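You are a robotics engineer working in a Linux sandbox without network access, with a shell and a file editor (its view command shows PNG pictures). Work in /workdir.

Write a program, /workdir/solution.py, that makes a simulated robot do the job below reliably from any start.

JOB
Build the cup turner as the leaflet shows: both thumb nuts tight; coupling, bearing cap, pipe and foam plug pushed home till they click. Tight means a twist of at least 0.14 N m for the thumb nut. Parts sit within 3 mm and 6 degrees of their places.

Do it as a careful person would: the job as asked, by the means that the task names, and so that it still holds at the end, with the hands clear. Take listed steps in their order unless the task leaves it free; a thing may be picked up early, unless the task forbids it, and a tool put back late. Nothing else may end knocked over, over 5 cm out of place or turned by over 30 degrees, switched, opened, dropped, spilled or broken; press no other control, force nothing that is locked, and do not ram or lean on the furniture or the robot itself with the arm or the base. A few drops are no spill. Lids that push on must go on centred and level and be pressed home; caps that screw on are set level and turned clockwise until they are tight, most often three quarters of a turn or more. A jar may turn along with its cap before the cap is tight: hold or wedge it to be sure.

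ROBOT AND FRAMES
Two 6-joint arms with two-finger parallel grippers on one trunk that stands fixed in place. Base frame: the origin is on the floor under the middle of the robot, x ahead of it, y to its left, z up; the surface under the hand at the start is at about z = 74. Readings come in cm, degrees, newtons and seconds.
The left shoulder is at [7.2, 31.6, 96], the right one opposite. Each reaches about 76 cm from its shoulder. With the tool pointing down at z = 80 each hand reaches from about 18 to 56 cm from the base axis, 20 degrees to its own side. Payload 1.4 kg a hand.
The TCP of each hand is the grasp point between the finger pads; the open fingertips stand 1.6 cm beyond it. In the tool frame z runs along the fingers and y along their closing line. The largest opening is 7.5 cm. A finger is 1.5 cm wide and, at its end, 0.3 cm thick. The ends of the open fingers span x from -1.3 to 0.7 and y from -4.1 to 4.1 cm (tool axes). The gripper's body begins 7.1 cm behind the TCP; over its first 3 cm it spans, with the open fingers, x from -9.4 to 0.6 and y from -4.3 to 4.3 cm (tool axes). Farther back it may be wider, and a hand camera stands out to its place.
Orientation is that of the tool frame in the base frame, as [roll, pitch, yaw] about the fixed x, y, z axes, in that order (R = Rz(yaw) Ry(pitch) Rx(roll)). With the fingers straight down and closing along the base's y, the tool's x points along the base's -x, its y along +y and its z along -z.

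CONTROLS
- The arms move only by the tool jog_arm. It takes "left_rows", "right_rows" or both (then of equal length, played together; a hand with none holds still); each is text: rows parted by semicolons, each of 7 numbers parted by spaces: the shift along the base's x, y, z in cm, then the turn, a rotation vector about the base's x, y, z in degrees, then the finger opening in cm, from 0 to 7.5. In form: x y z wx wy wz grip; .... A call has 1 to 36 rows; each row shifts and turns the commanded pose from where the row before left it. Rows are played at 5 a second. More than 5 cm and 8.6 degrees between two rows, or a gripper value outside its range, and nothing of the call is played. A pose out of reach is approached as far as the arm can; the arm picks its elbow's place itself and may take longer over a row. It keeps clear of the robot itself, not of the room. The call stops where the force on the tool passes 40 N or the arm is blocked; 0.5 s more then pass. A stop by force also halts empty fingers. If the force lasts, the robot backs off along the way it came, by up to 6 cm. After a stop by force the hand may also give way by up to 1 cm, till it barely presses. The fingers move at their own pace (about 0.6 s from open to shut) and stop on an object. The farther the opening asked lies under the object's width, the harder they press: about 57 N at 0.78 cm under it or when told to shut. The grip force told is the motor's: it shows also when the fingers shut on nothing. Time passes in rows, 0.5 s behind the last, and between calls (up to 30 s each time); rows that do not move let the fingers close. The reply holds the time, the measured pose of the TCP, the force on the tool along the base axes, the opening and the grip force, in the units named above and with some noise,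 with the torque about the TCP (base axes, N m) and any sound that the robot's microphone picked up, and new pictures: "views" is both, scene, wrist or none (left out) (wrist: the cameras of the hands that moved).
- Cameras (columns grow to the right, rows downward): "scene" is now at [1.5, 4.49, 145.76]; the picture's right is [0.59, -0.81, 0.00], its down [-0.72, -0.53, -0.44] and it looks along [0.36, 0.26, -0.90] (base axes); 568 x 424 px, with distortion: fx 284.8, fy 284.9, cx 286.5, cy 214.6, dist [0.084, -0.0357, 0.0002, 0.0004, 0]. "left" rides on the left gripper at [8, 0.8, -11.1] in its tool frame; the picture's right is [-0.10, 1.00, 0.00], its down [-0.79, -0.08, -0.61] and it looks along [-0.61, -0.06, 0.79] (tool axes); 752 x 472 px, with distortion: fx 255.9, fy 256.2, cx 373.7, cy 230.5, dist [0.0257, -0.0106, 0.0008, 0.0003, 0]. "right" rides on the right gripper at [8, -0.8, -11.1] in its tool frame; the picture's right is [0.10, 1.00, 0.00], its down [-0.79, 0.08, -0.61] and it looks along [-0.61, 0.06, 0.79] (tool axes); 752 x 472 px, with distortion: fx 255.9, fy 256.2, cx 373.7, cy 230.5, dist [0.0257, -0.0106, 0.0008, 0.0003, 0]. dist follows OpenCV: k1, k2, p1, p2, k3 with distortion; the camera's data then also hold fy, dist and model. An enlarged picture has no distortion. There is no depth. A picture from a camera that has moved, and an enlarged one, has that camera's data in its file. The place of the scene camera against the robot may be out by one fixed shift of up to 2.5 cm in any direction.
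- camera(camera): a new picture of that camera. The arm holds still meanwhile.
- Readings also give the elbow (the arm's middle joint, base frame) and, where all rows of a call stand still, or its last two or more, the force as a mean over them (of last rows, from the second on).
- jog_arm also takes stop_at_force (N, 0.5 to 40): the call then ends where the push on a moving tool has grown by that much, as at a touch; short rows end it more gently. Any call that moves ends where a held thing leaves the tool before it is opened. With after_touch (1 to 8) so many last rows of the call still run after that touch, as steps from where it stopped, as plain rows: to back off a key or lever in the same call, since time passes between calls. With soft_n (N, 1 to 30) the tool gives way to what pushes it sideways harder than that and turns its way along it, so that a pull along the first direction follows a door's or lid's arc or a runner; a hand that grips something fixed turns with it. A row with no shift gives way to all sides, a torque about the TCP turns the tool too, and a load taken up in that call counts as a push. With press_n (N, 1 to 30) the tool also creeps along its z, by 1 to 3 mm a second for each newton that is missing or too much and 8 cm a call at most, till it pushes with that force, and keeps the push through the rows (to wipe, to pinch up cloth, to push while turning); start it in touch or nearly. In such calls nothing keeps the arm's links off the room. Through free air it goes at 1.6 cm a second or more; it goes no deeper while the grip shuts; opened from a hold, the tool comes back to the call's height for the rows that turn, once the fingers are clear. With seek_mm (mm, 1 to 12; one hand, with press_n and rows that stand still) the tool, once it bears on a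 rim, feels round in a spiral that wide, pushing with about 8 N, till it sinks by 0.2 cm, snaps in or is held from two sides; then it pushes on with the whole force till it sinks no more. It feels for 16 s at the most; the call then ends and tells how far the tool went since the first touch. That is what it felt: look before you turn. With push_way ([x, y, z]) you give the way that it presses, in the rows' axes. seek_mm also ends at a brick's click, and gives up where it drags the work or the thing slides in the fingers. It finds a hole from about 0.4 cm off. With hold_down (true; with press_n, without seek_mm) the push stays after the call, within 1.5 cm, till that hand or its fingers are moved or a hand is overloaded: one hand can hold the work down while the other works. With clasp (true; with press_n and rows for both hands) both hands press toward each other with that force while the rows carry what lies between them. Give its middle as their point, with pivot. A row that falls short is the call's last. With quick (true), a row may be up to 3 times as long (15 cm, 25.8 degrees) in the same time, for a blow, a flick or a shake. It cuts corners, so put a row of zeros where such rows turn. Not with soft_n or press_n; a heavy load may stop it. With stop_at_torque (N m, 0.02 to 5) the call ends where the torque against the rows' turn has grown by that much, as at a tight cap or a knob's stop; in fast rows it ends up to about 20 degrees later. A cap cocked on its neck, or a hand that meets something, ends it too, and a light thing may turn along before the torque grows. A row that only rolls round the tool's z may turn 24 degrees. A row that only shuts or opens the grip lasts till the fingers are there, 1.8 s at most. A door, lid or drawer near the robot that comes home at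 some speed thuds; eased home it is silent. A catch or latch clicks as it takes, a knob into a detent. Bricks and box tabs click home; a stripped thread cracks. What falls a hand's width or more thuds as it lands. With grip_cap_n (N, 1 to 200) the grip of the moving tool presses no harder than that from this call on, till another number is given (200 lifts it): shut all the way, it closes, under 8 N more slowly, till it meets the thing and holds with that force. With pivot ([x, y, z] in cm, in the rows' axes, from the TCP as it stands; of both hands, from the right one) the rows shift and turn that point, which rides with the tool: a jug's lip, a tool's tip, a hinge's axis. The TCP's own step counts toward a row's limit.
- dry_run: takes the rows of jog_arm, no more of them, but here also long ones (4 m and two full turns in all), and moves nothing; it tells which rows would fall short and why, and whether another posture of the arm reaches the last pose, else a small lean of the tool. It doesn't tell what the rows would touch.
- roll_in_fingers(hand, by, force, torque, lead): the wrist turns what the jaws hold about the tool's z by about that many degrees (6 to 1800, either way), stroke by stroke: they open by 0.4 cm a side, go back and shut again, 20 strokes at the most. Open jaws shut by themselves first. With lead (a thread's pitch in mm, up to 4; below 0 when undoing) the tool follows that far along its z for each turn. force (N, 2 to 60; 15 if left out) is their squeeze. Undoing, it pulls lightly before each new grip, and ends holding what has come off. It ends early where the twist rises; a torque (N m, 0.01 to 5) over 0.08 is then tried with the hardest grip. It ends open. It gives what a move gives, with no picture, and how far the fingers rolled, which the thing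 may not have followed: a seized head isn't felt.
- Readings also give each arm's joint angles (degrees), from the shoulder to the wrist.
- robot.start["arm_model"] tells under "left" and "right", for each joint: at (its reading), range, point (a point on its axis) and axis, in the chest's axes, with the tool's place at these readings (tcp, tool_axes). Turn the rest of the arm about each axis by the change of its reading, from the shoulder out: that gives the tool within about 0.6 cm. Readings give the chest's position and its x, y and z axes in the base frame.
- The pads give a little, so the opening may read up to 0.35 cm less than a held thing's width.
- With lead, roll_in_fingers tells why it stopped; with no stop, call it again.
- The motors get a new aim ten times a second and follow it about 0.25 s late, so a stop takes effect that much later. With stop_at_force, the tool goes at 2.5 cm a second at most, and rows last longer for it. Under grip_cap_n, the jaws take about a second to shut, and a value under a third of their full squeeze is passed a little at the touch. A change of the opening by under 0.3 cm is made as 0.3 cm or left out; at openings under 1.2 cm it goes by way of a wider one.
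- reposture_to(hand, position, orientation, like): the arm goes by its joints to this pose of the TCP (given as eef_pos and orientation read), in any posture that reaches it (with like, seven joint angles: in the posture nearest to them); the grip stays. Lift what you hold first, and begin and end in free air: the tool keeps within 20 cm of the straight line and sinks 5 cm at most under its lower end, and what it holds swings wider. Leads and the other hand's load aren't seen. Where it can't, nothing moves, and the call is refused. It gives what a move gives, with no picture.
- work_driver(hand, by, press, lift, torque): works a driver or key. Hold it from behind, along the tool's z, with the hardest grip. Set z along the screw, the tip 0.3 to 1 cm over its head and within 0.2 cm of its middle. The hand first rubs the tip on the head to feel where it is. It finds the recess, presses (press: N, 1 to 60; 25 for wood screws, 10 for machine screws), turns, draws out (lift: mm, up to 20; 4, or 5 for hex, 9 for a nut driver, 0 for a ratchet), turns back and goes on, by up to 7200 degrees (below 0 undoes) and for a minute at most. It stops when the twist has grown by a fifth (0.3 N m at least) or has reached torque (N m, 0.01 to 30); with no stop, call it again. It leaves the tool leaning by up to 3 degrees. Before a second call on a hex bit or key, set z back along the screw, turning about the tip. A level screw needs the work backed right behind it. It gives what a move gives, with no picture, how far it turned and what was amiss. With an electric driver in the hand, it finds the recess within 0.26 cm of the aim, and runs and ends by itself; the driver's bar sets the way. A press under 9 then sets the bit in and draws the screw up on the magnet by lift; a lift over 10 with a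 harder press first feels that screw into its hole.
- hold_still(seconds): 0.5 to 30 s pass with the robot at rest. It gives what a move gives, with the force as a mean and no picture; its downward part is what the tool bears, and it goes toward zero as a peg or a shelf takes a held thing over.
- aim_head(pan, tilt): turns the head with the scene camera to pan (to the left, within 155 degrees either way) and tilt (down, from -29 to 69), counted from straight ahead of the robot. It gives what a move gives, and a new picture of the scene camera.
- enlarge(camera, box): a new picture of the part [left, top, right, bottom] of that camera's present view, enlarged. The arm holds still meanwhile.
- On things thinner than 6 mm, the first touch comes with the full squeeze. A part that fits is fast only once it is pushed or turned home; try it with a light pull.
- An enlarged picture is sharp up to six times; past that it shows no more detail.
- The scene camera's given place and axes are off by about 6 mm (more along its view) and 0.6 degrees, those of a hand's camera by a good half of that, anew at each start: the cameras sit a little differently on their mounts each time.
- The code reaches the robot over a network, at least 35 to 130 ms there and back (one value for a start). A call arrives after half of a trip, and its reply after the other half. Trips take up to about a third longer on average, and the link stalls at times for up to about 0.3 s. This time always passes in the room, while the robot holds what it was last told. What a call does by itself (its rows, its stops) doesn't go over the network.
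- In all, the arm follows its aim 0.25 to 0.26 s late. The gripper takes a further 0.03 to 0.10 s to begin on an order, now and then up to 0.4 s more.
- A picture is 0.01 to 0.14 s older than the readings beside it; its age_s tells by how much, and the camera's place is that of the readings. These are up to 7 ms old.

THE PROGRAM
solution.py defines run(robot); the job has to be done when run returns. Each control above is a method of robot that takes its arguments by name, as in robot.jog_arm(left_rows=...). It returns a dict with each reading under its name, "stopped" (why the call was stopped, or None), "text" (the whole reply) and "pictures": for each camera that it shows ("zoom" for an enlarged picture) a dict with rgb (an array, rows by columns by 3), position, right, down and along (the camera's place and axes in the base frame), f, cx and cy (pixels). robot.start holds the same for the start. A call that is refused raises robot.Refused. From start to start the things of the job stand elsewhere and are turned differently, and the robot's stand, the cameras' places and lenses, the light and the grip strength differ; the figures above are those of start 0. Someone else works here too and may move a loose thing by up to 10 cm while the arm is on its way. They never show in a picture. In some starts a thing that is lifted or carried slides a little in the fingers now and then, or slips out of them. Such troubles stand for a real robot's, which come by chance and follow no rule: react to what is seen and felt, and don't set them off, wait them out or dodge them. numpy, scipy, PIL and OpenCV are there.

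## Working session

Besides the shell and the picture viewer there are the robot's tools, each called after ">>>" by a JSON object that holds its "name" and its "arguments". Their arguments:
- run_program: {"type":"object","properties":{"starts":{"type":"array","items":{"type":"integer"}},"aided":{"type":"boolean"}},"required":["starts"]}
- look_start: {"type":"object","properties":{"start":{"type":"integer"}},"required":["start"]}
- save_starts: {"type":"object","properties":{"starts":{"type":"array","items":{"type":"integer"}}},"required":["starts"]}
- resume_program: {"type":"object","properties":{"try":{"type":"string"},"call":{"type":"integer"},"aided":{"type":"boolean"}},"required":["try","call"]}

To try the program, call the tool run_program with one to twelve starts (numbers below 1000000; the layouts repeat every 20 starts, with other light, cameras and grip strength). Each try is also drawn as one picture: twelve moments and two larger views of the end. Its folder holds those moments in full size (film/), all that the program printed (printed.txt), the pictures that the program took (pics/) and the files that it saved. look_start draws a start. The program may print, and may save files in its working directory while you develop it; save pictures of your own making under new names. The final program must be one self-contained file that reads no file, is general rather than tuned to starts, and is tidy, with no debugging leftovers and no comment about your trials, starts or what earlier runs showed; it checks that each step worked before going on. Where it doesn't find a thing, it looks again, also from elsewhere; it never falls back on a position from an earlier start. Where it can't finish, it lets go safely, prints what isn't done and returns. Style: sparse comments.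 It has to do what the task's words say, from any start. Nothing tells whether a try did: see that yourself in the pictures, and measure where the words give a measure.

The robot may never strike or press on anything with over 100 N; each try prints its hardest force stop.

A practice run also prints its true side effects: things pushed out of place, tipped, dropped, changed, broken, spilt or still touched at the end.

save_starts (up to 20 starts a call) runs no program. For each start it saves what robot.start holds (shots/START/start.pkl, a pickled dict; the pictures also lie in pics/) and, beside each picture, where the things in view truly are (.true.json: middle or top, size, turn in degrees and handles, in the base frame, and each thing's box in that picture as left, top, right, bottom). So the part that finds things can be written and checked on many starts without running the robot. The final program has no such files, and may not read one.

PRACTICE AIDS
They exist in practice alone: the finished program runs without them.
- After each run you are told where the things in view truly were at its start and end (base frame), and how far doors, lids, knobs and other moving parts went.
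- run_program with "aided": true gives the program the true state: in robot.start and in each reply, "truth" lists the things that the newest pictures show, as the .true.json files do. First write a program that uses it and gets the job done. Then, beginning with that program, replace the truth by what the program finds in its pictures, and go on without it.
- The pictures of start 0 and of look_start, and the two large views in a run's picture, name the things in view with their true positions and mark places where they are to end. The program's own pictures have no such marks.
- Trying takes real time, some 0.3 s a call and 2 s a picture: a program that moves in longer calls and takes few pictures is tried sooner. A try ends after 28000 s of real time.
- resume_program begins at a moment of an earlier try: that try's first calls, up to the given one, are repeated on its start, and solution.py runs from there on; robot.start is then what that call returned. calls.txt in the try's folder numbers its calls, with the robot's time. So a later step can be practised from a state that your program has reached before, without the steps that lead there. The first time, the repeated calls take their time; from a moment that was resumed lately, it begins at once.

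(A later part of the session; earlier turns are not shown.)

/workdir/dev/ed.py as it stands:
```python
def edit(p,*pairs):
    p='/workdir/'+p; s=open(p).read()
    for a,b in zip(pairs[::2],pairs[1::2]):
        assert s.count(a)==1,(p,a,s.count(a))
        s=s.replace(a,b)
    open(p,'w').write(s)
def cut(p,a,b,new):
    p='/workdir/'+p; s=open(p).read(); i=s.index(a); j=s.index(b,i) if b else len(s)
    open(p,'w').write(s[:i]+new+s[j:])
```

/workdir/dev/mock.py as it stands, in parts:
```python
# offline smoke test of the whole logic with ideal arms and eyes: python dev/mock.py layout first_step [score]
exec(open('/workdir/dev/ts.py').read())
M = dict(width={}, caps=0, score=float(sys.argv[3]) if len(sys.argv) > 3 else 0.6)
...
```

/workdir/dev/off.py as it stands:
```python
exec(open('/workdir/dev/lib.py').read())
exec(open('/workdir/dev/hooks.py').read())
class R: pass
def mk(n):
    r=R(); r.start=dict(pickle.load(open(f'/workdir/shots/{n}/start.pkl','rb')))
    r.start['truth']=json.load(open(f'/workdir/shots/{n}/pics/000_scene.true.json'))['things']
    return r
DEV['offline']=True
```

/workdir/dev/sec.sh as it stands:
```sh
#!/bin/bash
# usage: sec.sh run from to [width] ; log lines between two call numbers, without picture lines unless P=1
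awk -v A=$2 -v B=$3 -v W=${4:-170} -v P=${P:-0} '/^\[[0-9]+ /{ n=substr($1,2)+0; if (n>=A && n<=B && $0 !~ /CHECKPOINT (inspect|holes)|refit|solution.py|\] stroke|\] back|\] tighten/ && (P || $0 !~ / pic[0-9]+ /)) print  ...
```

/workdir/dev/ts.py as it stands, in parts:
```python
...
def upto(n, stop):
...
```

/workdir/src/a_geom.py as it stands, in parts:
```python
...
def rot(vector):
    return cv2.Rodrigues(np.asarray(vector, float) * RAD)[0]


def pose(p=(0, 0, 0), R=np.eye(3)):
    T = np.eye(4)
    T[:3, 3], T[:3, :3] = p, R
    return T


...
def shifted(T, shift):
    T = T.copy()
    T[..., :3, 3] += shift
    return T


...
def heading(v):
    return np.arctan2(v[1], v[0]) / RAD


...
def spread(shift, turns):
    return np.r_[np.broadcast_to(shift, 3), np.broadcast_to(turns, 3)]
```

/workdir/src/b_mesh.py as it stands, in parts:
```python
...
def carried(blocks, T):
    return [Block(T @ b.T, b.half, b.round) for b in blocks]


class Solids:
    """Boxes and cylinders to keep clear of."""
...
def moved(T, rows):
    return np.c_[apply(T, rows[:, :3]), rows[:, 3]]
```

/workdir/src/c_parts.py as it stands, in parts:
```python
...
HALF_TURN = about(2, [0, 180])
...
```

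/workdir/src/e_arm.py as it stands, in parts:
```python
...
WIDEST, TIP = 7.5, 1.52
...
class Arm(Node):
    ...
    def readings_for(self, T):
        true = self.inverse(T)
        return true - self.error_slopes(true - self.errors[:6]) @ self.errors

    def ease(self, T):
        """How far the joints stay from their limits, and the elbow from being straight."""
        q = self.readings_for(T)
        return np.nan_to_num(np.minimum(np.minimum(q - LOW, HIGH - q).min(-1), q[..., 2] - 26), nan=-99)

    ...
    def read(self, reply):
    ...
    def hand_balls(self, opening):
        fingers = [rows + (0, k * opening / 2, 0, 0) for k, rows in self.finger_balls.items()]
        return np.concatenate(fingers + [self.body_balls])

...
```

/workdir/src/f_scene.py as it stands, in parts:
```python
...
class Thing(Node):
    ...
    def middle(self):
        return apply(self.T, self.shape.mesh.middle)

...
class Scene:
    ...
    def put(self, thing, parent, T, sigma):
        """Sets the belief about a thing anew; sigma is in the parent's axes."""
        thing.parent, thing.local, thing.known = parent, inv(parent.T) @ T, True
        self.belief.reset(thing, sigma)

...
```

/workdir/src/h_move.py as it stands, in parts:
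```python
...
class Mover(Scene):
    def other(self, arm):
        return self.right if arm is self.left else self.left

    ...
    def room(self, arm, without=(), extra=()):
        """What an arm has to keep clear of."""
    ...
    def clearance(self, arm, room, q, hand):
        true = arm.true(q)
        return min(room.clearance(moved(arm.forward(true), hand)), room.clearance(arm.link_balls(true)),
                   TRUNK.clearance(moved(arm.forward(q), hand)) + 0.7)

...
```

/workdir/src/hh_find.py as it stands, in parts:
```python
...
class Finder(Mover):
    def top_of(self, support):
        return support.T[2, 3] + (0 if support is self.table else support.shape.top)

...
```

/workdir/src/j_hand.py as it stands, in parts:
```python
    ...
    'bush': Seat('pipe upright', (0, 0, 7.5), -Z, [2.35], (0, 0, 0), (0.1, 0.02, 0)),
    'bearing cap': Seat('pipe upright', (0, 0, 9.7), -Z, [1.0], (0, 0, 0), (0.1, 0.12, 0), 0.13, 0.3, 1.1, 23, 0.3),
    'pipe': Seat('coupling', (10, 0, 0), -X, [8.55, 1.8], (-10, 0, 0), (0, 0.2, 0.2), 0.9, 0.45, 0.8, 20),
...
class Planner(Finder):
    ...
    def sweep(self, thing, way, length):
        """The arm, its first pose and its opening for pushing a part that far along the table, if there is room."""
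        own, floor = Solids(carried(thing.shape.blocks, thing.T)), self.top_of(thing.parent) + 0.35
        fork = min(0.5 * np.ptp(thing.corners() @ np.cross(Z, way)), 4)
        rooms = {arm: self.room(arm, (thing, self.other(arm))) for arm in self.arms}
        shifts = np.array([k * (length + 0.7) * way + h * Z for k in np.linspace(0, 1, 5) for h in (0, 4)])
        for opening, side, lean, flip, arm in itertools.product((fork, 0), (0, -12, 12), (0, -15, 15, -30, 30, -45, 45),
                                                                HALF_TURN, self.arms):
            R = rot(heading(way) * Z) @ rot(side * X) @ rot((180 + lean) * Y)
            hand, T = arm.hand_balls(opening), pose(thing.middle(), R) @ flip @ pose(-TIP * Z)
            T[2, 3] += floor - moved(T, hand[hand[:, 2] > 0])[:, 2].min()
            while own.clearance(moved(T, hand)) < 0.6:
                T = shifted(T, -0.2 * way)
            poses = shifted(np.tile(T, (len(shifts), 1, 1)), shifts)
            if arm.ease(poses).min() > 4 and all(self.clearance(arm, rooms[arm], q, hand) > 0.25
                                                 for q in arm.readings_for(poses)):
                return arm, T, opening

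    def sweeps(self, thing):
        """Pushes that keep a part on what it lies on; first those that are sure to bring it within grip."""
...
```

View /tmp/m.png

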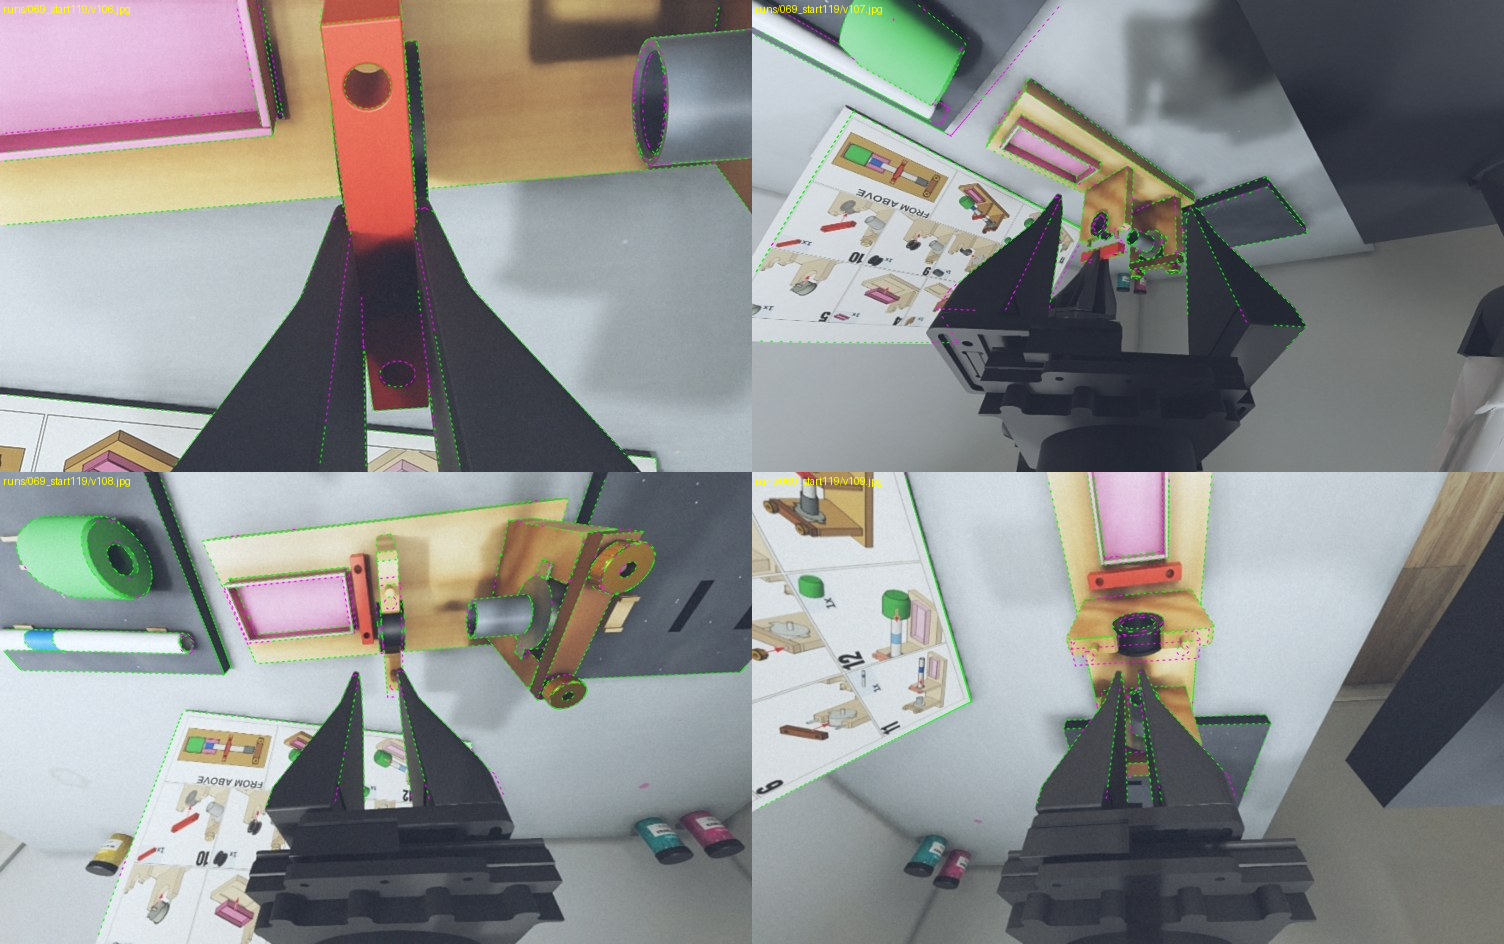

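```bash
cd /workdir && cat src/f_scene.py
```

```text
# ---------------------------------------------------------------- the scene, and looking at it

class Thing(Node):
    def __init__(self, name, shape):
        super().__init__()
        self.name, self.shape, self.item = name, shape, Item(shape.mesh, self)
        self.known = self.doubtful = self.fitted = False
        self.kit, self.twins = None, shape.twins

    def corners(self):
        return apply(self.T, self.shape.mesh.corners)

    def middle(self):
        return apply(self.T, self.shape.mesh.middle)

    def placed(self):
        return self.known and (not isinstance(self.parent, Thing) or self.parent.placed())

    def play(self, lost=False):
        """How far it may have given way since it was last seen."""
        if isinstance(self.parent, Arm):
            return np.array([0.3, 0.03, 0.3, 1, 6, 1])
        if self.fitted:
            return np.array([0.08, 0.03, 0.05, 0.3, 2.5, 0.3]) if 'upright' in self.name else spread(0.1, 1.5)
        if 'board' in self.name:
            return np.array([1, 1, 0, 0, 0, 2]) * lost
        return np.array([0.3, 0.3, 0.03, 0.3, 0.3, 12 / self.shape.mesh.radius])


class Scene:
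    def __init__(self, robot):
        self.robot, self.belief, self.sounds = robot, Belief(), ''
        self.left, self.right = self.arms = [Arm(robot, side, self.belief) for side in ('left', 'right')]
        self.table = Node(local=pose((35, 20, 74)))
        self.belief.reset(self.table, (0, 0, 0.3, 0.05, 0.05, 0))
        trunk = Node()
        self.belief.reset(trunk, spread(1.2, 0))
        self.head = Node(Node(trunk, camera_pose(robot.start['pictures']['scene'])))
        self.belief.reset(self.head, spread((0.6, 0.6, 0.9), 0.6))
        self.cameras = {'scene': self.head, 'left': self.left.camera, 'right': self.right.camera}
        self.lenses = {name: Picture(robot.start['pictures'][name], node) for name, node in self.cameras.items()}
        for lens in self.lenses.values():
            lens.balance()
        self.things = {name: Thing(name, shape) for name, shape in make_shapes().items()}
        for thing in self.things.values():
            self.belief.reset(thing, np.zeros(6))
        self.plate = Item(Mesh(box((-10, 16.5), (-43, 43.3), (84, 86))), Node())
        self.limbs = [Mesh(lathe([(0, -3), (r, -3), (r, norm(np.subtract(b, a)) + 3), (0, norm(np.subtract(b, a)) + 3)],
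                                 pose(a, between(Z, np.subtract(b, a))), 8)) for _, a, b, r in self.left.links]

    def call(self, name, **arguments):
        try:
            reply = getattr(self.robot, name)(**arguments)
        except self.robot.Refused as refusal:
            raise Trouble(f'the robot refused a call ({refusal})')
        self.sounds += reply.get('heard') or ''
        if 'left_eef_pos' in reply:
            for arm in self.arms:
                arm.read(reply)
        return reply

    def clicked(self):
        return 'snap' in self.sounds or 'click' in self.sounds

    def known(self):
        return [thing for thing in self.things.values() if thing.placed()]

    def supports(self):
        return [thing for thing in self.known() if thing.shape.top]

    def boards(self):
        return [thing for thing in self.supports() if thing.name != 'base']

    def span(self):
        """How far the place of work reaches to the right and to the left."""
        ys = [board.T[1, 3] for board in self.boards()]
        if len(ys) < 2:
            ys = [self.robot.start[arm.side + '_eef_pos'][1] for arm in self.arms]
        return min(ys) - 24, max(ys) + 27

    def front(self):
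        """An x from which on there is sure to be table."""
        return max([board.corners()[:, 0].min() for board in self.boards()], default=18)

    def put(self, thing, parent, T, sigma):
        """Sets the belief about a thing anew; sigma is in the parent's axes."""
        thing.parent, thing.local, thing.known = parent, inv(parent.T) @ T, True
        self.belief.reset(thing, sigma)

    def attach(self, thing, parent, keep, sigma):
        """Lets a thing ride with another node; keep tells which of its six unknowns carry over."""
        T = thing.T
        J = np.kron(np.eye(2), parent.T[:3, :3].T) @ self.belief.slopes(thing, parent, T[:3, 3])
        self.belief.recast(thing, np.diag(keep) @ J)
        self.belief.loosen(thing, sigma)
        thing.parent, thing.local = parent, inv(parent.T) @ T

    def deposit(self, thing, support, T, sigma, teller):
        """Lays a thing on a support, at a place that shares the errors of the node that tells it."""
        self.put(thing, teller, T, np.zeros(6))
        self.attach(thing, support, (1, 1, 0, 0, 0, 1), sigma)

    def arm_items(self, arm):
        frames = arm.frames(arm.true(arm.q))
        limbs = [Item(mesh, Node(local=frames[link[0]])) for mesh, link in zip(self.limbs, arm.links)]
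        return arm.finger_items() + [Item(arm.body, arm)] + limbs

    def items(self):
        """All that may be seen or hide something."""
        robot = [self.plate] + self.arm_items(self.left) + self.arm_items(self.right)
        return [thing.item for thing in self.known()] + robot

    def aim_head(self, point):
        way = point - self.head.T[:3, 3]
        tilt = np.clip(angle(way, Z) - 90, -29, 69)
        data = self.call('aim_head', pan=round(heading(point), 1), tilt=round(tilt, 1))['pictures']['scene']
        self.head.parent.local = camera_pose(data)
        self.belief.loosen(self.head, spread(0.02, 0.04))
        return Picture(data, self.head)

    def picture(self, camera, points=None, margin=1.0):
        """A new picture, enlarged so that it just shows the points."""
        lens = self.lenses[camera]
        if points is not None:
            pixels = np.clip(lens.project(points), 0, lens.size)
            border = margin * lens.f[0] / norm(np.mean(points, 0) - lens.node.T[:3, 3])
            half = max(((np.ptp(pixels, axis=0) / 2 + border) / lens.size).max(), 1 / 12) * lens.size
            if half[0] < 0.42 * lens.size[0]:
                middle = np.clip((pixels.min(0) + pixels.max(0)) / 2, half, lens.size - half)
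                box_ = [int(round(v)) for v in (*(middle - half), *(middle + half))]
                return Picture(self.call('enlarge', camera=camera, box=box_)['pictures']['zoom'], lens.node)
        return Picture(self.call('camera', camera=camera)['pictures'][camera], lens.node)

    def close_look(self, camera, point, radius):
        return self.register(self.picture(camera, point + radius * CUBE, 0))

    def in_view(self, camera, point, radius, share=0.6):
        """Whether the camera has a fair sight of what lies around the point."""
        lens = self.lenses[camera]
        local = apply(inv(lens.node.T), point + 0.6 * radius * CUBE * (1, 1, 0.5))
        if local[:, 2].min() < 3 or not lens.inside(lens.pixels(local)).all():
            return False
        return hidden(lens.node.T, self.items(), local - radius * unit(local)).mean() < share

    def register(self, pic):
        """Corrects the belief by a picture; what is not where it should be is sought again farther off."""
        before = self.belief.state()
        best = self.match(pic)
        for lost in (False, True):
            seen = {n: found for n, found in best.items() if isinstance(n, Thing) and found[1] >= 25}
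            poor = [n for n, (score, _) in seen.items() if score < 0.32]
            lying = {n: count for n, (_, count) in seen.items() if not isinstance(n.parent, Arm)}
            if not poor or lost and sum(lying.get(n, 0) for n in poor) <= 0.4 * sum(lying.values()):
                break
            after, loose = self.belief.state(), set()
            for node in poor + [pic.node.parent]:
                while isinstance(node, (Thing, Arm)):
                    loose.add(node)
                    node = node.parent
            self.belief.restore(before)
            for node in loose:
                self.belief.loosen(node, node.play(lost))
            found = self.match(pic)
            gains = {n: found.get(n, (0,))[0] - score for n, (score, _) in seen.items()}
            if max(gains[n] for n in poor) > 0.12 and sum(gains.values()) > 0.1 + 0.3 * lost:
                say('      again', lost, [nm(n) for n in poor])
                best = found
            else:
                self.belief.restore(after)
        return best

    def refit(self, thing, pic, play=0.25):
        """Corrects the belief by a picture, with ever more play for one thing; tells its agreement and its points."""
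        before, best, was = self.belief.state(), None, thing.local
        for share in (play, 1.3, 4):
            self.belief.restore(before)
            self.belief.loosen(thing, share * thing.play())
            score, count = (self.match if best else self.register)(pic).get(thing, (0, 0))
            held = isinstance(thing.parent, Arm)
            slide = norm((thing.local @ inv(was))[:3, 3]) if held else min(norm(gap(was, thing.local)[:3]), 1.5)
            if not best or score > best[0] + 0.1 + 0.05 * slide ** 2 and count > 0.6 * best[1]:
                best = score, count, self.belief.state()
            say('      refit', share, score, count, slide)
            if best[0] > 0.5 or best[1] == 0:
                break
        self.belief.restore(best[2])
        return best[:2]

    def expect(self, thing, pic, play=0.25, least=0.3):
        """Forgets a thing that should show in the picture and does not."""
        score, count = self.refit(thing, pic, play)
        if count > 12 + 2 * thing.shape.mesh.radius and score < least and not isinstance(thing.parent, Arm):
            thing.known = thing.fitted = False
            raise Trouble(f'the {thing.name} is not where it was')

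    def match(self, pic):
        """Fits what is known to a picture, the surest first; tells how well each node's edges agree."""
        belief, others, scores = self.belief, self.items(), {}
        todo = [i for i in others if isinstance(i.node, Thing)]
        if pic.node is not self.head and pic.node.parent.opening > 0.8:
            todo += [i for i in others if i.node is pic.node.parent and i.mesh is not i.node.body]
        while todo:
            tracks = [t for t in (Track(pic, item, others) for item in todo) if t.count >= 10]
            if not tracks:
                break
            blurs = np.array([belief.blur(t) for t in tracks])
            limit = 5 if blurs.min() < 5 else 1.7 * blurs.min()
            batch, todo = ([t for t, b in zip(tracks, blurs) if (b <= limit) == near] for near in (True, False))
            items, todo, before = [t.item for t in batch], [t.item for t in todo], belief.state()
            reach = np.clip(2.5 * blurs[blurs <= limit].max(), 3, 12)
            trials = []
            for step in [None] if limit == 5 else belief.leads(pic, batch, int(min(12 + 3 * limit, 120))):
                fitted = belief.fit(pic, items, others, reach, step)
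                trials.append((agreement(fitted)[0], step, fitted, {i.node: agreement(fitted, i.node) for i in items},
                               belief.state()))
                belief.restore(before)
            overall, step, fitted, found, after = max(trials, key=lambda trial: trial[0])
            good = [i for i in items if found[i.node][0] > (0.5 if overall < 0.4 else 0.3 if step is None else 0.38)]
            if len(good) == len(items):
                belief.restore(after)
            elif good:
                belief.fit(pic, good, others, reach, step)
            scores.update(found)
        return scores
```

```bash
cd /workdir && cat dev/rp.py; ls runs/069_start119/ck_* | tr '\n' ' '; ls runs/069_start114/ck_* | tr '\n' ' '; cat src/hh_find.py | sed -n 1,60p
```

```text
# python dev/rp.py RUN CK "code" : offline replay from a checkpoint
exec(open('/workdir/dev/replay.py').read())
run, ck = sys.argv[1], int(sys.argv[2])
s = restore(None, Builder, run, ck); s.robot = Replay(run, ck); s.robot.start = DEV['start']
DEV.update(save=False, MAXT=99); MAXT = 99; MAXS = 9999
exec(sys.argv[3])
runs/069_start119/ck_104.pkl runs/069_start119/ck_130.pkl runs/069_start119/ck_156.pkl runs/069_start119/ck_159.pkl runs/069_start119/ck_183.pkl runs/069_start119/ck_186.pkl runs/069_start119/ck_258.pkl runs/069_start119/ck_261.pkl runs/069_start119/ck_264.pkl runs/069_start119/ck_27.pkl runs/069_start119/ck_273.pkl runs/069_start119/ck_350.pkl runs/069_start119/ck_410.pkl runs/069_start119/ck_44.pkl runs/069_start119/ck_441.pkl runs/069_start119/ck_444.pkl runs/069_start119/ck_447.pkl runs/069_start119/ck_587.pkl runs/069_start119/ck_595.pkl runs/069_start119/ck_603.pkl runs/069_start119/ck_611.pkl runs/069_start119/ck_71.pkl runs/069_start119/ck_95.pkl runs/069_start119/ck_98.pkl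 runs/069_start114/ck_123.pkl runs/069_start114/ck_126.pkl runs/069_start114/ck_139.pkl runs/069_start114/ck_142.pkl runs/069_start114/ck_148.pkl runs/069_start114/ck_168.pkl runs/069_start114/ck_192.pkl runs/069_start114/ck_195.pkl runs/069_start114/ck_198.pkl runs/069_start114/ck_243.pkl runs/069_start114/ck_246.pkl runs/069_start114/ck_31.pkl runs/069_start114/ck_315.pkl runs/069_start114/ck_318.pkl runs/069_start114/ck_390.pkl runs/069_start114/ck_448.pkl runs/069_start114/ck_473.pkl runs/069_start114/ck_476.pkl runs/069_start114/ck_479.pkl runs/069_start114/ck_62.pkl runs/069_start114/ck_87.pkl 

# ---------------------------------------------------------------- finding things

# Range of hue, and the saturation from which it counts
HUES = {'wood': (28, 90, 0.22), 'brown': (26, 64, 0.3), 'gold': (26, 100, 0.22), 'red': (-12, 29, 0.45),
        'pink': (-58, -14, 0.14), 'green': (115, 165, 0.35), 'blue': (-178, -120, 0.4)}
PLAN = np.stack(np.meshgrid(np.arange(8, 80, 0.25), np.arange(-56, 96, 0.25), indexing='ij'), -1)
Find = namedtuple('Find', 'merit likeness support T state')


def paint(pic, colour):
    """How much each pixel looks like that colour; what is grey can only be told by its sharp edges."""
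    light = pic.light - pic.node.cast
    a, b, value = light[..., 0] - light[..., 1], light[..., 1] - light[..., 2], light.mean(2)
    saturation = np.hypot(a, b)
    if colour in HUES:
        low, high, least = HUES[colour]
        off = np.abs(wrap(np.arctan2(b, a) / RAD - (low + high) / 2)) - (high - low) / 2
        return np.clip(0.5 - off / 10, 0, 1) * np.clip(2 * saturation / least - 1.3, 0, 1)
    if colour == 'print':
        bright = cv2.dilate(value, np.ones((9, 9), np.uint8))
        ink = np.minimum((bright - value) / 0.25, 1) * (bright > np.percentile(value, 65))
        return np.minimum(2 * cv2.blur(ink, (9, 9)), 1)
    if colour == 'dark':
        return np.clip(np.percentile(value, 75) - value, 0, 0.9) / 0.7
    plain = cv2.erode(np.clip(2.5 - saturation / 0.14, 0, 1), np.ones((3, 3), np.uint8))
    return np.clip(np.abs(value - cv2.GaussianBlur(value, (0, 0), 1.5)) / 0.04 - 0.3, 0, 1) * plain


def outline(pic, item):
    corners = apply(inv(pic.node.T) @ item.node.T @ item.offset, item.mesh.corners)
    corners = corners[corners[:, 2] > 0.5]
    return cv2.convexHull(np.clip(pic.pixels(corners), -9999, 9999).round().astype(np.int32)) if len(corners) else None


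def contrast_scores(colour, free, pixels, reach):
    """Mean of the colour map within an outline, less that just around it, for every shift of up to reach."""
    pixels = np.clip(pixels, -200, 950)
    rim = int(np.ptp(pixels, axis=0).max() / 14) + 2
    low = np.floor(pixels.min(0)).astype(int) - rim - 1
    size = np.ceil(pixels.max(0)).astype(int) + rim + 2 - low
    inner = np.zeros(size[::-1], np.float32)
    cv2.fillConvexPoly(inner, cv2.convexHull(np.round(pixels - low).astype(np.int32)), 1)
    outer = cv2.dilate(inner, np.ones((2 * rim + 1,) * 2, np.uint8)) - inner
    colour, free = (cv2.warpAffine(m, np.c_[np.eye(2), reach - low], tuple((size + 2 * reach).tolist()))
                    for m in (colour, free))
    inside, around = (cv2.matchTemplate(colour * free, m, cv2.TM_CCORR)
                      / np.maximum(cv2.matchTemplate(free, m, cv2.TM_CCORR), 0.4 * m.sum()) for m in (inner, outer))
    return inside - around


class Finder(Mover):
    def top_of(self, support):
        return support.T[2, 3] + (0 if support is self.table else support.shape.top)

    def under(self, thing, point, margin):
        """What a thing at that point may lie on."""
        depths = {s: (s.shape.mesh.corners.max(0) - np.abs(apply(inv(s.T), point)))[:2].min()
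                  for s in self.supports() if thing.name in SEATS}
```

```bash
cd /workdir && sed -n 1,119p src/c_parts.py
```

```text
# ---------------------------------------------------------------- the parts, each with x along the pipe and z up

LEVEL = pose(R=[[0, 0, 1], [1, 0, 0], [0, 1, 0]])
HALF_TURN = about(2, [0, 180])
EITHER_SIDE = [a @ b for a in about(1, [0, 180]) for b in HALF_TURN]
ANY_ROLL = about(0, np.arange(0, 360, 15))
Grip = namedtuple('Grip', 'T width cost opening', defaults=[0, None])


def grips(point, closing, width, depths=(0.5,), cost=0.0):
    """Tool poses all round a closing line; depths tell how far beyond the TCP that line lies."""
    start = pose(point, between(Y, closing))
    return [Grip(start @ T @ flip @ pose((0, 0, -depth)), width, cost + 0.6 * k)
            for T in about(1, np.arange(0, 360, 15)) for flip in HALF_TURN for k, depth in enumerate(depths)]


def rest(up, height):
    return pose((0, 0, height), between(up, Z))


class Shape:
    """twins: turns that change nothing. rests: the ways it can lie. top: the height at which others may lie on it."""

    def __init__(self, mesh, blocks, rests, holds=(), twins=(SAME,), colour='grey', painted=None, top=0):
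        self.mesh, self.blocks, self.rests, self.colour, self.top = mesh, blocks, rests, colour, top
        self.grips, self.twins = list(holds), np.array(twins)
        self.balls = balls(mesh.surface(max(1.0, mesh.radius / 4)), 0.0)
        self.painted = mesh.corners if painted is None else painted
        self.blob = np.sqrt(np.prod(np.sort(np.ptp(self.painted, axis=0))[1:])) / 2
        self.level = apply(rests[0], self.painted.mean(0))[2] + 1.5 * (not top)
        self.sunk = apply(rests[0], mesh.corners)[:, 2].min() < -1
        self.stands = [T for T in rests if abs(apply(T, mesh.corners)[:, 2].min()) < 0.2]
        self.lies = self.distinct([yaw @ T for T in rests for yaw in about(2, np.arange(0, 360, 10))], 8)
        flips = [pose(mesh.middle) @ turn(180 * axis) @ pose(-mesh.middle) for axis in (X, Y, Z)]
        self.flips = np.array(self.distinct([SAME] + flips, 8)).reshape(-1, 4, 4)[1:]

    def apart(self, A, B):
        """The least angle between the poses A and B, of which there may be many."""
        traces = np.einsum('...ij,kij->...k', np.asarray(B)[..., :3, :3], (A @ self.twins)[:, :3, :3])
        return np.arccos(min((traces.max() - 1) / 2, 1)) / RAD

    def slant(self, T):
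        """How far a pose leans from the nearest way to lie."""
        return angle((T @ self.twins)[:, None, 2, :3], np.array(self.rests)[:, 2, :3]).min()

    def distinct(self, poses, degrees):
        kept = poses[:1]
        for T in poses[1:]:
            level = [U for U in kept if abs(U[2, 3] - T[2, 3]) < 0.3]
            if not level or self.apart(T, level) > degrees:
                kept.append(T)
        return kept

    def leans(self):
        """Ways to lie aslant, as on the edge of a board."""
        slants = [turn(a * axis) for axis in (X, Y) for a in (-18, 18, -40, 40)[:2 + 2 * (self.mesh.radius < 2)]]
        poses = [yaw @ slant @ T for T in self.rests[:3] for slant in slants for yaw in about(2, np.arange(0, 360, 15))]
        return [pose((0, 0, -apply(pose(R=T[:3, :3]), self.mesh.corners)[:, 2].min()), T[:3, :3])
                for T in self.distinct([pose(R=T[:3, :3]) for T in poses], 12)]


def upright(thickness, top, radius, mouth, stud, stud_top):
    half = [(2.3, -1.5), (2.5, -1.3), (2.5, 0), (5, 0), (5, top - 0.4), (4.6, top), (radius + mouth, top),
            (radius, top - mouth)]
    arc = [(radius * np.cos(a), 7.5 - radius * np.sin(a)) for a in np.linspace(0, np.pi, 13)]
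    xs, pin = (-thickness / 2, thickness / 2), [(0, top - 0.3), (0.3, top - 0.3), (0.3, stud_top - 0.08),
                                                (0.22, stud_top), (0, stud_top)]
    mesh = Mesh(prism(half + arc + [(-y, z) for y, z in half[::-1]], *xs, LEVEL),
                *[lathe(pin, pose((0, y, 0)), 16) for y in (-stud, stud)])
    blocks = [block(xs, (-2.5, 2.5), (-1.5, 0)), block(xs, (-5, 5), (0, 7.5 - radius))]
    for s in (-1, 1):
        blocks += [block(xs, (s * radius, s * 5), (0, top)), rod(0.3, top, stud_top, pose((0, s * stud, 0)))]
    prong = (radius + 5) / 2
    holds = grips((0, prong - 0.3, 6.5), X, thickness) + grips((0, prong, 7.5), X, thickness, cost=0.5)
    holds += grips((0, 0, 4.6), X, thickness, cost=-0.5) + grips((0, prong, 8.2), Y, 5 - radius, (0.7,), 3)
    return Shape(mesh, blocks, [SAME, rest(X, thickness / 2), rest(Y, 5)], holds, HALF_TURN, 'wood')


def beam(width, length, height, holes, twins, colour):
    size = [(-v / 2, v / 2) for v in (width, length, height)]
    rings = [(np.array([0, y, s * height / 2]), s * Z, 0.355) for y in (-holes, holes) for s in (1, -1)]
    holds = grips((0, 0, 0), X, width, (1.1, 1.4)) + grips((0, 0, 0), Z, height, (1.1, 1.4), 1)
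    for axis, size_across in ((X, width), (Z, height)):
        holds += grips((0, 0.27 * length, 0), axis, size_across, (1.1, 1.4), 2.5)
    rests = [rest(Z, height / 2), rest(X, width / 2)]
    return Shape(Mesh(box(*size), rings=rings), [block(*size)], rests, holds, twins, colour)


def make_base():
    hollows = [((-12.45, -10.55), (-2.55, 2.55), 1.7), ((-1.15, 0.15), (-2.55, 2.55), 1.7),
               ((2.89, 14.09), (-2.92, 2.92), 0.4)]
    blocks = [block((-15, 15), (s * 2.9, s * 6), (0, 2.1)) for s in (-1, 1)]
    for x0, x1, top in ((-15, -12.45, 2.1), (-12.45, -10.55, 0.4), (-10.55, 2.89, 2.1), (2.89, 15, 1.7)):
        blocks.append(block((x0, x1), (-3, 3), (0, top)))
    return Shape(Mesh(plate((-15, 15), (-6, 6), (0.3, 2.1), hollows)), blocks, [SAME], colour='wood', top=2.1)


def make_motor():
    body = [(0, -1.2), (2.7, -1.2), (2.7, -1.03), (2.46, -1.03), (2.46, 1.16), (0, 1.16)]
    shaft = [(0, 1), (0.35, 1), (0.35, 2.7), (0.25, 2.8), (0, 2.8)]
    ears = [((0.99, 1.16), ys, (-0.58, 0.58)) for ys in ((2.42, 3.3), (-3.3, -2.42))]
    mesh = Mesh(lathe(body, LEVEL), lathe(shaft, LEVEL, 20), *[box(*ear) for ear in ears])
    blocks = [rod(2.46, -1.2, 1.16, LEVEL), rod(2.7, -1.2, -1.03, LEVEL), rod(0.35, 1, 2.8, LEVEL)]
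    holds = grips((-0.02, 0, 1.5), X, 2.36, (0.6, 0.9)) + grips((-0.2, 0, 0), Z, 5.4, (0.8,), 3)
    rests = [pose((0, 0, 3.2)), rest(X, 1.2)]
    rests += [pose((0, 0, 2.55), rot(6 * Y) @ rot(roll * X)) for roll in (0, -45, 45)]
    return Shape(mesh, blocks + [block(*ear) for ear in ears], rests, holds, about(0, [0, 180]))


def make_nut():
    profile = [(0, -0.65), (0.75, -0.65), (0.75, -0.2), (1.12, -0.2), (1.12, 0.59), (1.06, 0.65), (0, 0.65)]
    mesh = Mesh(lathe(profile), rings=[(0.65 * Z, Z, 0.34), (-0.65 * Z, -Z, 0.43)])
    holds = grips((0, 0, 0.22), Y, 2.2, (0.85, 1.1, 1.28)) + grips((0, 0, 0), Z, 1.3, (1.0,), 2)[:2]
    return Shape(mesh, [rod(1.1, -0.2, 0.65), rod(0.75, -0.65, 0)], [rest(Z, 0.65), rest(-Z, 0.65), rest(X, 1.1)],
                 holds, about(2, np.arange(0, 360, 15)), 'gold')
```

```bash
cd /workdir && cat dev/ts.py; cat > /tmp/e1.py <<'EOF'
exec(open('/workdir/dev/ed.py').read())
edit('src/j_hand.py',
"""        for opening, side, lean, flip, arm in itertools.product((fork, 0), (0, -12, 12), (0, -15, 15, -30, 30, -45, 45),
                                                                HALF_TURN, self.arms):
            R =""",
"""        slants = [(side, lean) for side in (0, -12, 12, -28, 28, -45, 45) for lean in (0, -15, 15, -30, 30, -45, 45)]
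        for opening, (side, lean), flip, arm in itertools.product((fork, 0), slants, HALF_TURN, self.arms):
            R =""")
EOF
cat > /tmp/t1.py <<'EOF'
exec(open('/workdir/dev/ts.py').read())
s = upto(19, 'bearing cap'); cap = s.things['bearing cap']; b = s.things['base']
for a in s.arms: a.aim = a.q
for x, y, yaw in ((1.85, 0, 0), (1.2, 1.5, 0), (-3, 0, 0), (-5, 0, 0), (-8, 0, 0), (-9.5, 0, 10), (-6, 1, 60), (-6, 0, 90)):
    s.put(cap, b, b.T @ pose((x, y, 2.8), rot(yaw * Z)), spread(0.1, 1)); cap.fitted = False
    t = time.time()
    picks = [len(s.picks(a, cap)) for a in s.arms]
    sw = None if any(picks) else next(s.sweeps(cap), None)
    print(x, y, yaw, picks, sw and (sw[0].side, sw[1][:3, 2], sw[2], sw[3]), f'{time.time() - t:.0f}s', flush=True)
EOF
export OMP_NUM_THREADS=1 OPENBLAS_NUM_THREADS=1; timeout 280 python /tmp/t1.py; python /tmp/e1.py; timeout 280 python /tmp/t1.py
```

```text
# offline scenes from the truth
exec(open('/workdir/dev/off.py').read())
def truth_scene(n, cls=None):
    d = [p for p in sorted(glob.glob(f'/workdir/runs/03[5-7]_start{n}')) if os.path.exists(p + '/survey.pkl')][-1]
    r = R(); r.start = pickle.load(open(d + '/start.pkl', 'rb'))
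    s = (cls or Builder)(r); from_truth(s)
    tr = {}
    for t in r.start['truth']: tr.setdefault(t['name'], []).append(t)
    s.things['first board'].kit, s.things['second board'].kit = (KITS[0], SAME), (KITS[1], SAME)
    sg = np.array((0.2, 0.2, 0.05, 0.5, 0.5, 1.5))
    t = tr['bearing cap'][0]
    s.put(s.things['bearing cap'], s.table, pose(t['centre'], rot(t['yaw'] * Z) @ rot((t['tilt'] if t['tilt'] < 170 else 0) * Y)), sg)
    for n_, m, k in (('first nut', 'thumb nut', 0), ('second nut', 'thumb nut', 1)):
        t = tr[m][k]; s.put(s.things[n_], s.table, pose(t['centre'], rot(t['yaw'] * Z) @ rot(t['tilt'] * Y)), sg)
    s.put(s.things['leaflet'], s.table, pose((s.front() + 35, s.things['base'].T[1, 3], 74), rot(-90 * Z)), sg)
    for t in s.things.values():
        if t.name in SEATS:
            sup = s.under(t, t.T[:3, 3], 0)[0]; s.put(t, sup, t.T, sg)
            if 'nut' in t.name and sup is s.table:
                B = s.things['first board']; d = Solids(carried(B.shape.blocks, B.T)).clearance(moved(t.T, t.shape.balls))
                if d < 0: s.put(t, sup, shifted(t.T, d * Y), sg)
    for a in s.arms:
        a.q = np.array([-88.0, -25, 112, 70, 90, 0]); a.correct(a.errors, 0)
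    return s
def plan_view(s, label='', extra=()):
    k = 5; im = np.full((70 * k, 130 * k, 3), 255, np.uint8)
    px = lambda p: np.c_[(90 - p[:, 1]) * k, (80 - p[:, 0]) * k].round().astype(np.int32)
    for x in range(10, 80, 10): cv2.line(im, (0, (80 - x) * k), (999, (80 - x) * k), (225,) * 3); cv2.putText(im, str(x), (0, (80 - x) * k), 0, 0.35, (0, 0, 0))
    for y in range(-40, 91, 10): cv2.line(im, ((90 - y) * k, 0), ((90 - y) * k, 999), (225,) * 3); cv2.putText(im, str(y), ((90 - y) * k, 10), 0, 0.35, (0, 0, 0))
    for t in s.known():
        h = cv2.convexHull(px(t.corners())); cv2.polylines(im, [h], True, (0, 0, 160) if t.name == 'base' else (60, 60, 60), 1)
        cv2.putText(im, nm(t), tuple(px(t.middle()[None])[0].tolist()), 0, 0.35, (200, 0, 0))
    b = s.things['base']; cv2.circle(im, tuple(px(apply(b.T, [(-11.5, 0, 0)]))[0].tolist()), 4, (0, 0, 200), -1)
    for P in extra: cv2.polylines(im, [px(P)], True, (0, 160, 0), 1)
    cv2.putText(im, label, (30, 30), 0, 0.7, (0, 0, 0), 2)
    return im
def upto(n, stop):
    s = truth_scene(n); b = s.base
    for k in range(3):
        m = s.base_move()
        if not m: break
        b.local = inv(s.table.T) @ m[2]
    for name in SEATS:
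        if name == stop: break
        th = s.things[name]; s.put(th, s.things[SEATS[name].host], s.seat(th)[0], np.zeros(6)); th.fitted = True
    return s
1.85 0 0 [0, 0] None 6s
1.2 1.5 0 [0, 0] None 4s
-3 0 0 [0, 0] None 17s
-5 0 0 [0, 0] None 25s
-8 0 0 [0, 0] None 19s
-9.5 0 10 [0, 0] None 18s
-6 1 60 [0, 0] None 5s
-6 0 90 [0, 0] None 3s
1.85 0 0 [0, 0] None 12s
1.2 1.5 0 [0, 0] ('left', array([-0.  ,  0.47, -0.88]), np.float64(0.6000000000000032), array([-3.,  0.,  0.])) 3s
-3 0 0 [0, 0] None 31s
-5 0 0 [0, 0] None 45s
-8 0 0 [0, 0] None 33s
-9.5 0 10 [0, 0] None 28s
-6 1 60 [0, 0] None 8s
-6 0 90 [0, 0] None 5s
```

```bash
cd /workdir && cat > /tmp/t2.py <<'EOF'
exec(open('/workdir/dev/ts.py').read())
s = upto(19, 'bearing cap'); cap = s.things['bearing cap']; b = s.things['base']
print(b.T[:3, 3], heading(b.T[:3, 0]))
for a in s.arms: a.aim = a.q
def probe(thing, way, length):
    own, floor = Solids(carried(thing.shape.blocks, thing.T)), s.top_of(thing.parent) + 0.35
    rooms = {arm: s.room(arm, (thing, s.other(arm))) for arm in s.arms}
    out = []
    for spin, side, lean, arm in itertools.product((0, 180, 90, 270), (0, -15, 15, -30, 30, -45, 45), (0, -15, 15, -30, 30, -45, 45, -60, 60), s.arms):
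        R = rot(heading(way) * Z) @ rot(side * X) @ rot((180 + lean) * Y) @ rot(spin * Z)
        hand, T = arm.hand_balls(0), pose(thing.middle(), R) @ pose(-TIP * Z)
        T[2, 3] += floor - moved(T, hand[hand[:, 2] > 0])[:, 2].min()
        while own.clearance(moved(T, hand)) < 0.6: T = shifted(T, -0.2 * way)
        shifts = np.array([k * (length + 0.7) * way + h for k in np.linspace(0, 1, 3) for h in (0 * Z, -4 * T[:3, 2])])
        poses = shifted(np.tile(T, (len(shifts), 1, 1)), shifts)
        e = arm.ease(poses).min()
        if e > 4:
            out.append((round(min(s.clearance(arm, rooms[arm], q, hand) for q in arm.readings_for(poses)), 2), spin, side, lean, arm.side, round(e)))
    return sorted(out)[::-1][:4]
for x, y, yaw in ((1.85, 0, 0), (-3, 0, 0), (-5, 0, 0), (-8, 0, 0), (-9.5, 0, 0)):
    s.put(cap, b, b.T @ pose((x, y, 2.8), rot(yaw * Z)), spread(0.1, 1)); cap.fitted = False
    for sg in (1, -1):
        print(x, sg, [tuple(map(str, o)) and ' '.join(map(str, o)) for o in probe(cap, sg * b.T[:3, 1], 3)], flush=True)
    print('   picks at shift', [[len(s.picks(a, cap, k * b.T[:3, 1])) for a in s.arms] for k in (-4, -3, 3, 4)])
EOF
export OMP_NUM_THREADS=1 OPENBLAS_NUM_THREADS=1; timeout 500 python /tmp/t2.py
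```

```text
[40.59 21.7  74.  ] -90.0
1.85 1 ['0.15 0 30 -30 right 54', '0.1 0 30 -15 right 42', '0.1 0 30 -15 left 41', '0.06 0 30 0 left 21']
1.85 -1 ['0.15 180 -30 30 right 35', '0.15 180 -30 30 left 48', '0.07 180 -30 15 left 36', '0.06 180 -30 15 right 7']
   picks at shift [[0, 4], [0, 4], [0, 0], [0, 0]]
-3 1 ['-0.71 270 45 -45 right 47', '-0.78 0 45 -30 right 48', '-0.78 0 45 -30 left 36', '-0.79 270 45 -30 right 47']
-3 -1 ['-0.91 270 -30 0 left 22', '-0.93 270 15 -15 left 12', '-0.99 180 -45 15 right 14', '-0.99 180 -45 15 left 32']
   picks at shift [[0, 0], [0, 0], [0, 0], [0, 0]]
-5 1 ['-0.82 180 30 -30 right 8', '-0.85 180 45 -30 right 11', '-0.88 270 45 -30 right 39', '-0.88 270 45 -30 left 6']
-5 -1 ['-1.03 270 15 -15 left 12', '-1.15 180 -15 0 left 27', '-1.18 180 -15 15 left 53', '-1.22 270 -15 -15 left 6']
   picks at shift [[0, 0], [0, 0], [0, 0], [0, 0]]
-8 1 ['-0.76 180 45 -30 right 12', '-0.76 180 30 -30 right 9', '-0.85 90 0 -30 left 4', '-0.92 90 0 -15 left 22']
-8 -1 ['-0.87 180 -15 0 left 30', '-0.91 270 0 -15 left 12', '-1.01 90 -30 0 left 14', '-1.09 180 -15 15 left 51']
   picks at shift [[0, 0], [0, 0], [0, 0], [0, 0]]
-9.5 1 ['-0.66 270 45 -45 right 6', '-0.69 180 45 -30 right 13', '-0.88 270 45 -30 left 8', '-0.9 270 45 -30 right 10']
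-9.5 -1 ['-1.01 90 30 0 left 28', '-1.08 180 45 0 left 10', '-1.15 90 30 15 left 44', '-1.2 270 0 -15 left 12']
   picks at shift [[0, 0], [0, 0], [0, 0], [0, 0]]
```

```bash
cd /workdir && for x in "112 336 350" "121 30 46" "122 20 30" "122 244 256" "122 340 362" "116 466 476"; do set -- $x; echo "== $1"; dev/sec.sh 069_start$1 $2 $3 210 | tail -14; done
```

```text
== 112
[342 802s] gripped coupling 2.70 2.59 [-0.05 -0.04 -0.02 -0.28 0.23 0.07]
[344 805s] route right 2.60 6 (2.19 1.99)
[345 811s] ways coupling target (1 0) ()
[345 811s] ways coupling outlet (1 0) ((15.13 left True))
[345 811s] route left 2.60 1 (2.77 3.00)
[346 820s] jog_arm heard: thud | stopped in row 23 (left hand): the held thing left the tool
[346 820s] TROUBLE the left arm was stopped
[348 821s] route left 2.60 0 (-0.68 3.00)
[349 826s] outlook 0 left (coup)
== 121
[31 36s] bearing cap [23.25 44.75] ((71.24 1.21) (30.22 0.93))
[32 36s] clamp bar [26.25 54.5 ] ((85.69 1.09) (32.49 1.06) (7.46 0.75))
[32 36s] CHECKPOINT surveyed
[32 36s] base [35.25 9.4 ] 96.82 21.88 (left 0.00 [30.87 8.9 ] -70.00)
[32 36s] route left 2.60 0 (3.00 3.00)
[41 64s] gripped base 2.76 2.73 [ 0.03 0.13 -0.03 0.28 0.02 -0.13]
[42 67s] jog_arm stopped in row 10 (left hand): the held thing left the tool
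[42 67s] TROUBLE the left arm was stopped
[43 69s] route left 2.60 0 (3.00 3.00)
[44 73s] outlook 0 left (base)
[46 73s] base [33. 19.] ((108.60 1.20) (39.46 0.89))
[46 73s] base [34.76 9.22] 85.44 22.21 (left 0.00 [31.86 8.98] -70.00)
[46 73s] route left 2.60 0 (3.00 3.00)
== 122
[21 22s] drip tray [ 34.75 -19.5 ] ((115.34 1.23) (70.90 1.41))
[22 22s] bearing cap [40.75 41.5 ] ((38.86 1.22) (17.85 0.89))
[23 22s] clamp bar [35.75 54. ] ((61.81 1.21) (8.84 0.74) (8.12 0.73))
[24 22s] first nut [36.25 31.5 ] ((10.33 0.76) (6.72 0.85) (4.35 0.76))
[25 22s] second nut [45. 41.75] ((18.33 1.06) (6.06 0.80) (4.33 0.76))
[25 22s] CHECKPOINT surveyed
[25 22s] base [50.03 11.59] -84.91 6.21 (left 2.00 [36.05 10.49] -90.00)
[25 22s] route left 2.60 0 (1.96 3.00)
[28 37s] again False (base B2 foam)
[28 37s] again True (B2 base)
[28 37s] TROUBLE the base is not where it was
[29 51s] route left 2.60 0 (3.00 3.00)
[30 53s] outlook 0 left (base)
== 122
[244 618s] route left 2.60 0 (1.93 2.56)
[252 636s] gripped motor 2.36 2.32 [ 0.05 0. 0.05 -0.01 -0.15 -0.19]
[253 638s] lifted [-1.6 0.1 -1.2] [-0.42 0.04 0.56 -0.13 0.92 -0.09]
[254 639s] jog_arm stopped in row 5 (left hand): the held thing left the tool
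[254 639s] TROUBLE the left arm was stopped
[256 641s] route left 2.60 0 (-5.01 3.00)
== 122
[340 849s] fed 1.45 [ 1.7 -0.6 -0.9] [-0.11 -0.05 1.45]
[341 853s] fed -0.06 [-0.6 0.9 1.5] [-0.05 0.13 -0.06]
[345 857s] clamp bar sits [ 0.08 0.01 0. 0.17 0.34 -0.09]
[345 857s] CHECKPOINT first nut
[345 857s] ways first nut target (6 0) ((9.90 left False))
[345 857s] route left 2.60 1 (3.00 2.84)
[350 869s] TROUBLE the left hand meets something
[353 873s] ways first nut target (6 0) ((11.37 left False))
[353 873s] route left 2.60 0 (3.00 2.67)
[358 881s] TROUBLE the left hand meets something
[361 884s] ways first nut target (6 0) ((11.89 left False))
[361 884s] route left 2.60 0 (2.67 2.41)
== 116
[466 1116s] ways bush target (0 1) ((1.86 right False))
[466 1116s] route right 2.60 7 (3.00 1.42)
[468 1122s] route left 2.20 206 (1.99 3.00)
[471 1138s] again False (base B1 B2 PU MU pipe foam coup bush)
[472 1138s] weigh left [-0.05 0.01 0.11 -0.23 -2.51 0.21] (0.44 0.13)
[472 1138s] weigh left [-0.02 0.01 0.08 -0.13 3.08 -0.31] (0.43 0.13)
[472 1138s] weigh left [-0.12 0.01 0.22 -0.06 -1.35 0.16] (0.43 0.13)
[472 1138s] weigh left [0.76 0.01 1.15 0.01 0.06 0.14] (0.29 0.11)
[472 1138s] weigh left [1.05 0.01 1.68 0.01 0.06 0.14] (0.32 0.17)
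[472 1138s] weigh left [1.33 0.01 2.21 0.01 0.06 0.14] (0.30 0.18)
[472 1138s] again False (PU)
[472 1138s] hold [-0.03 0.01 0.08 -0.16 -5.02 0.23] -0.02
[474 1161s] TROUBLE a pose is out of reach
```

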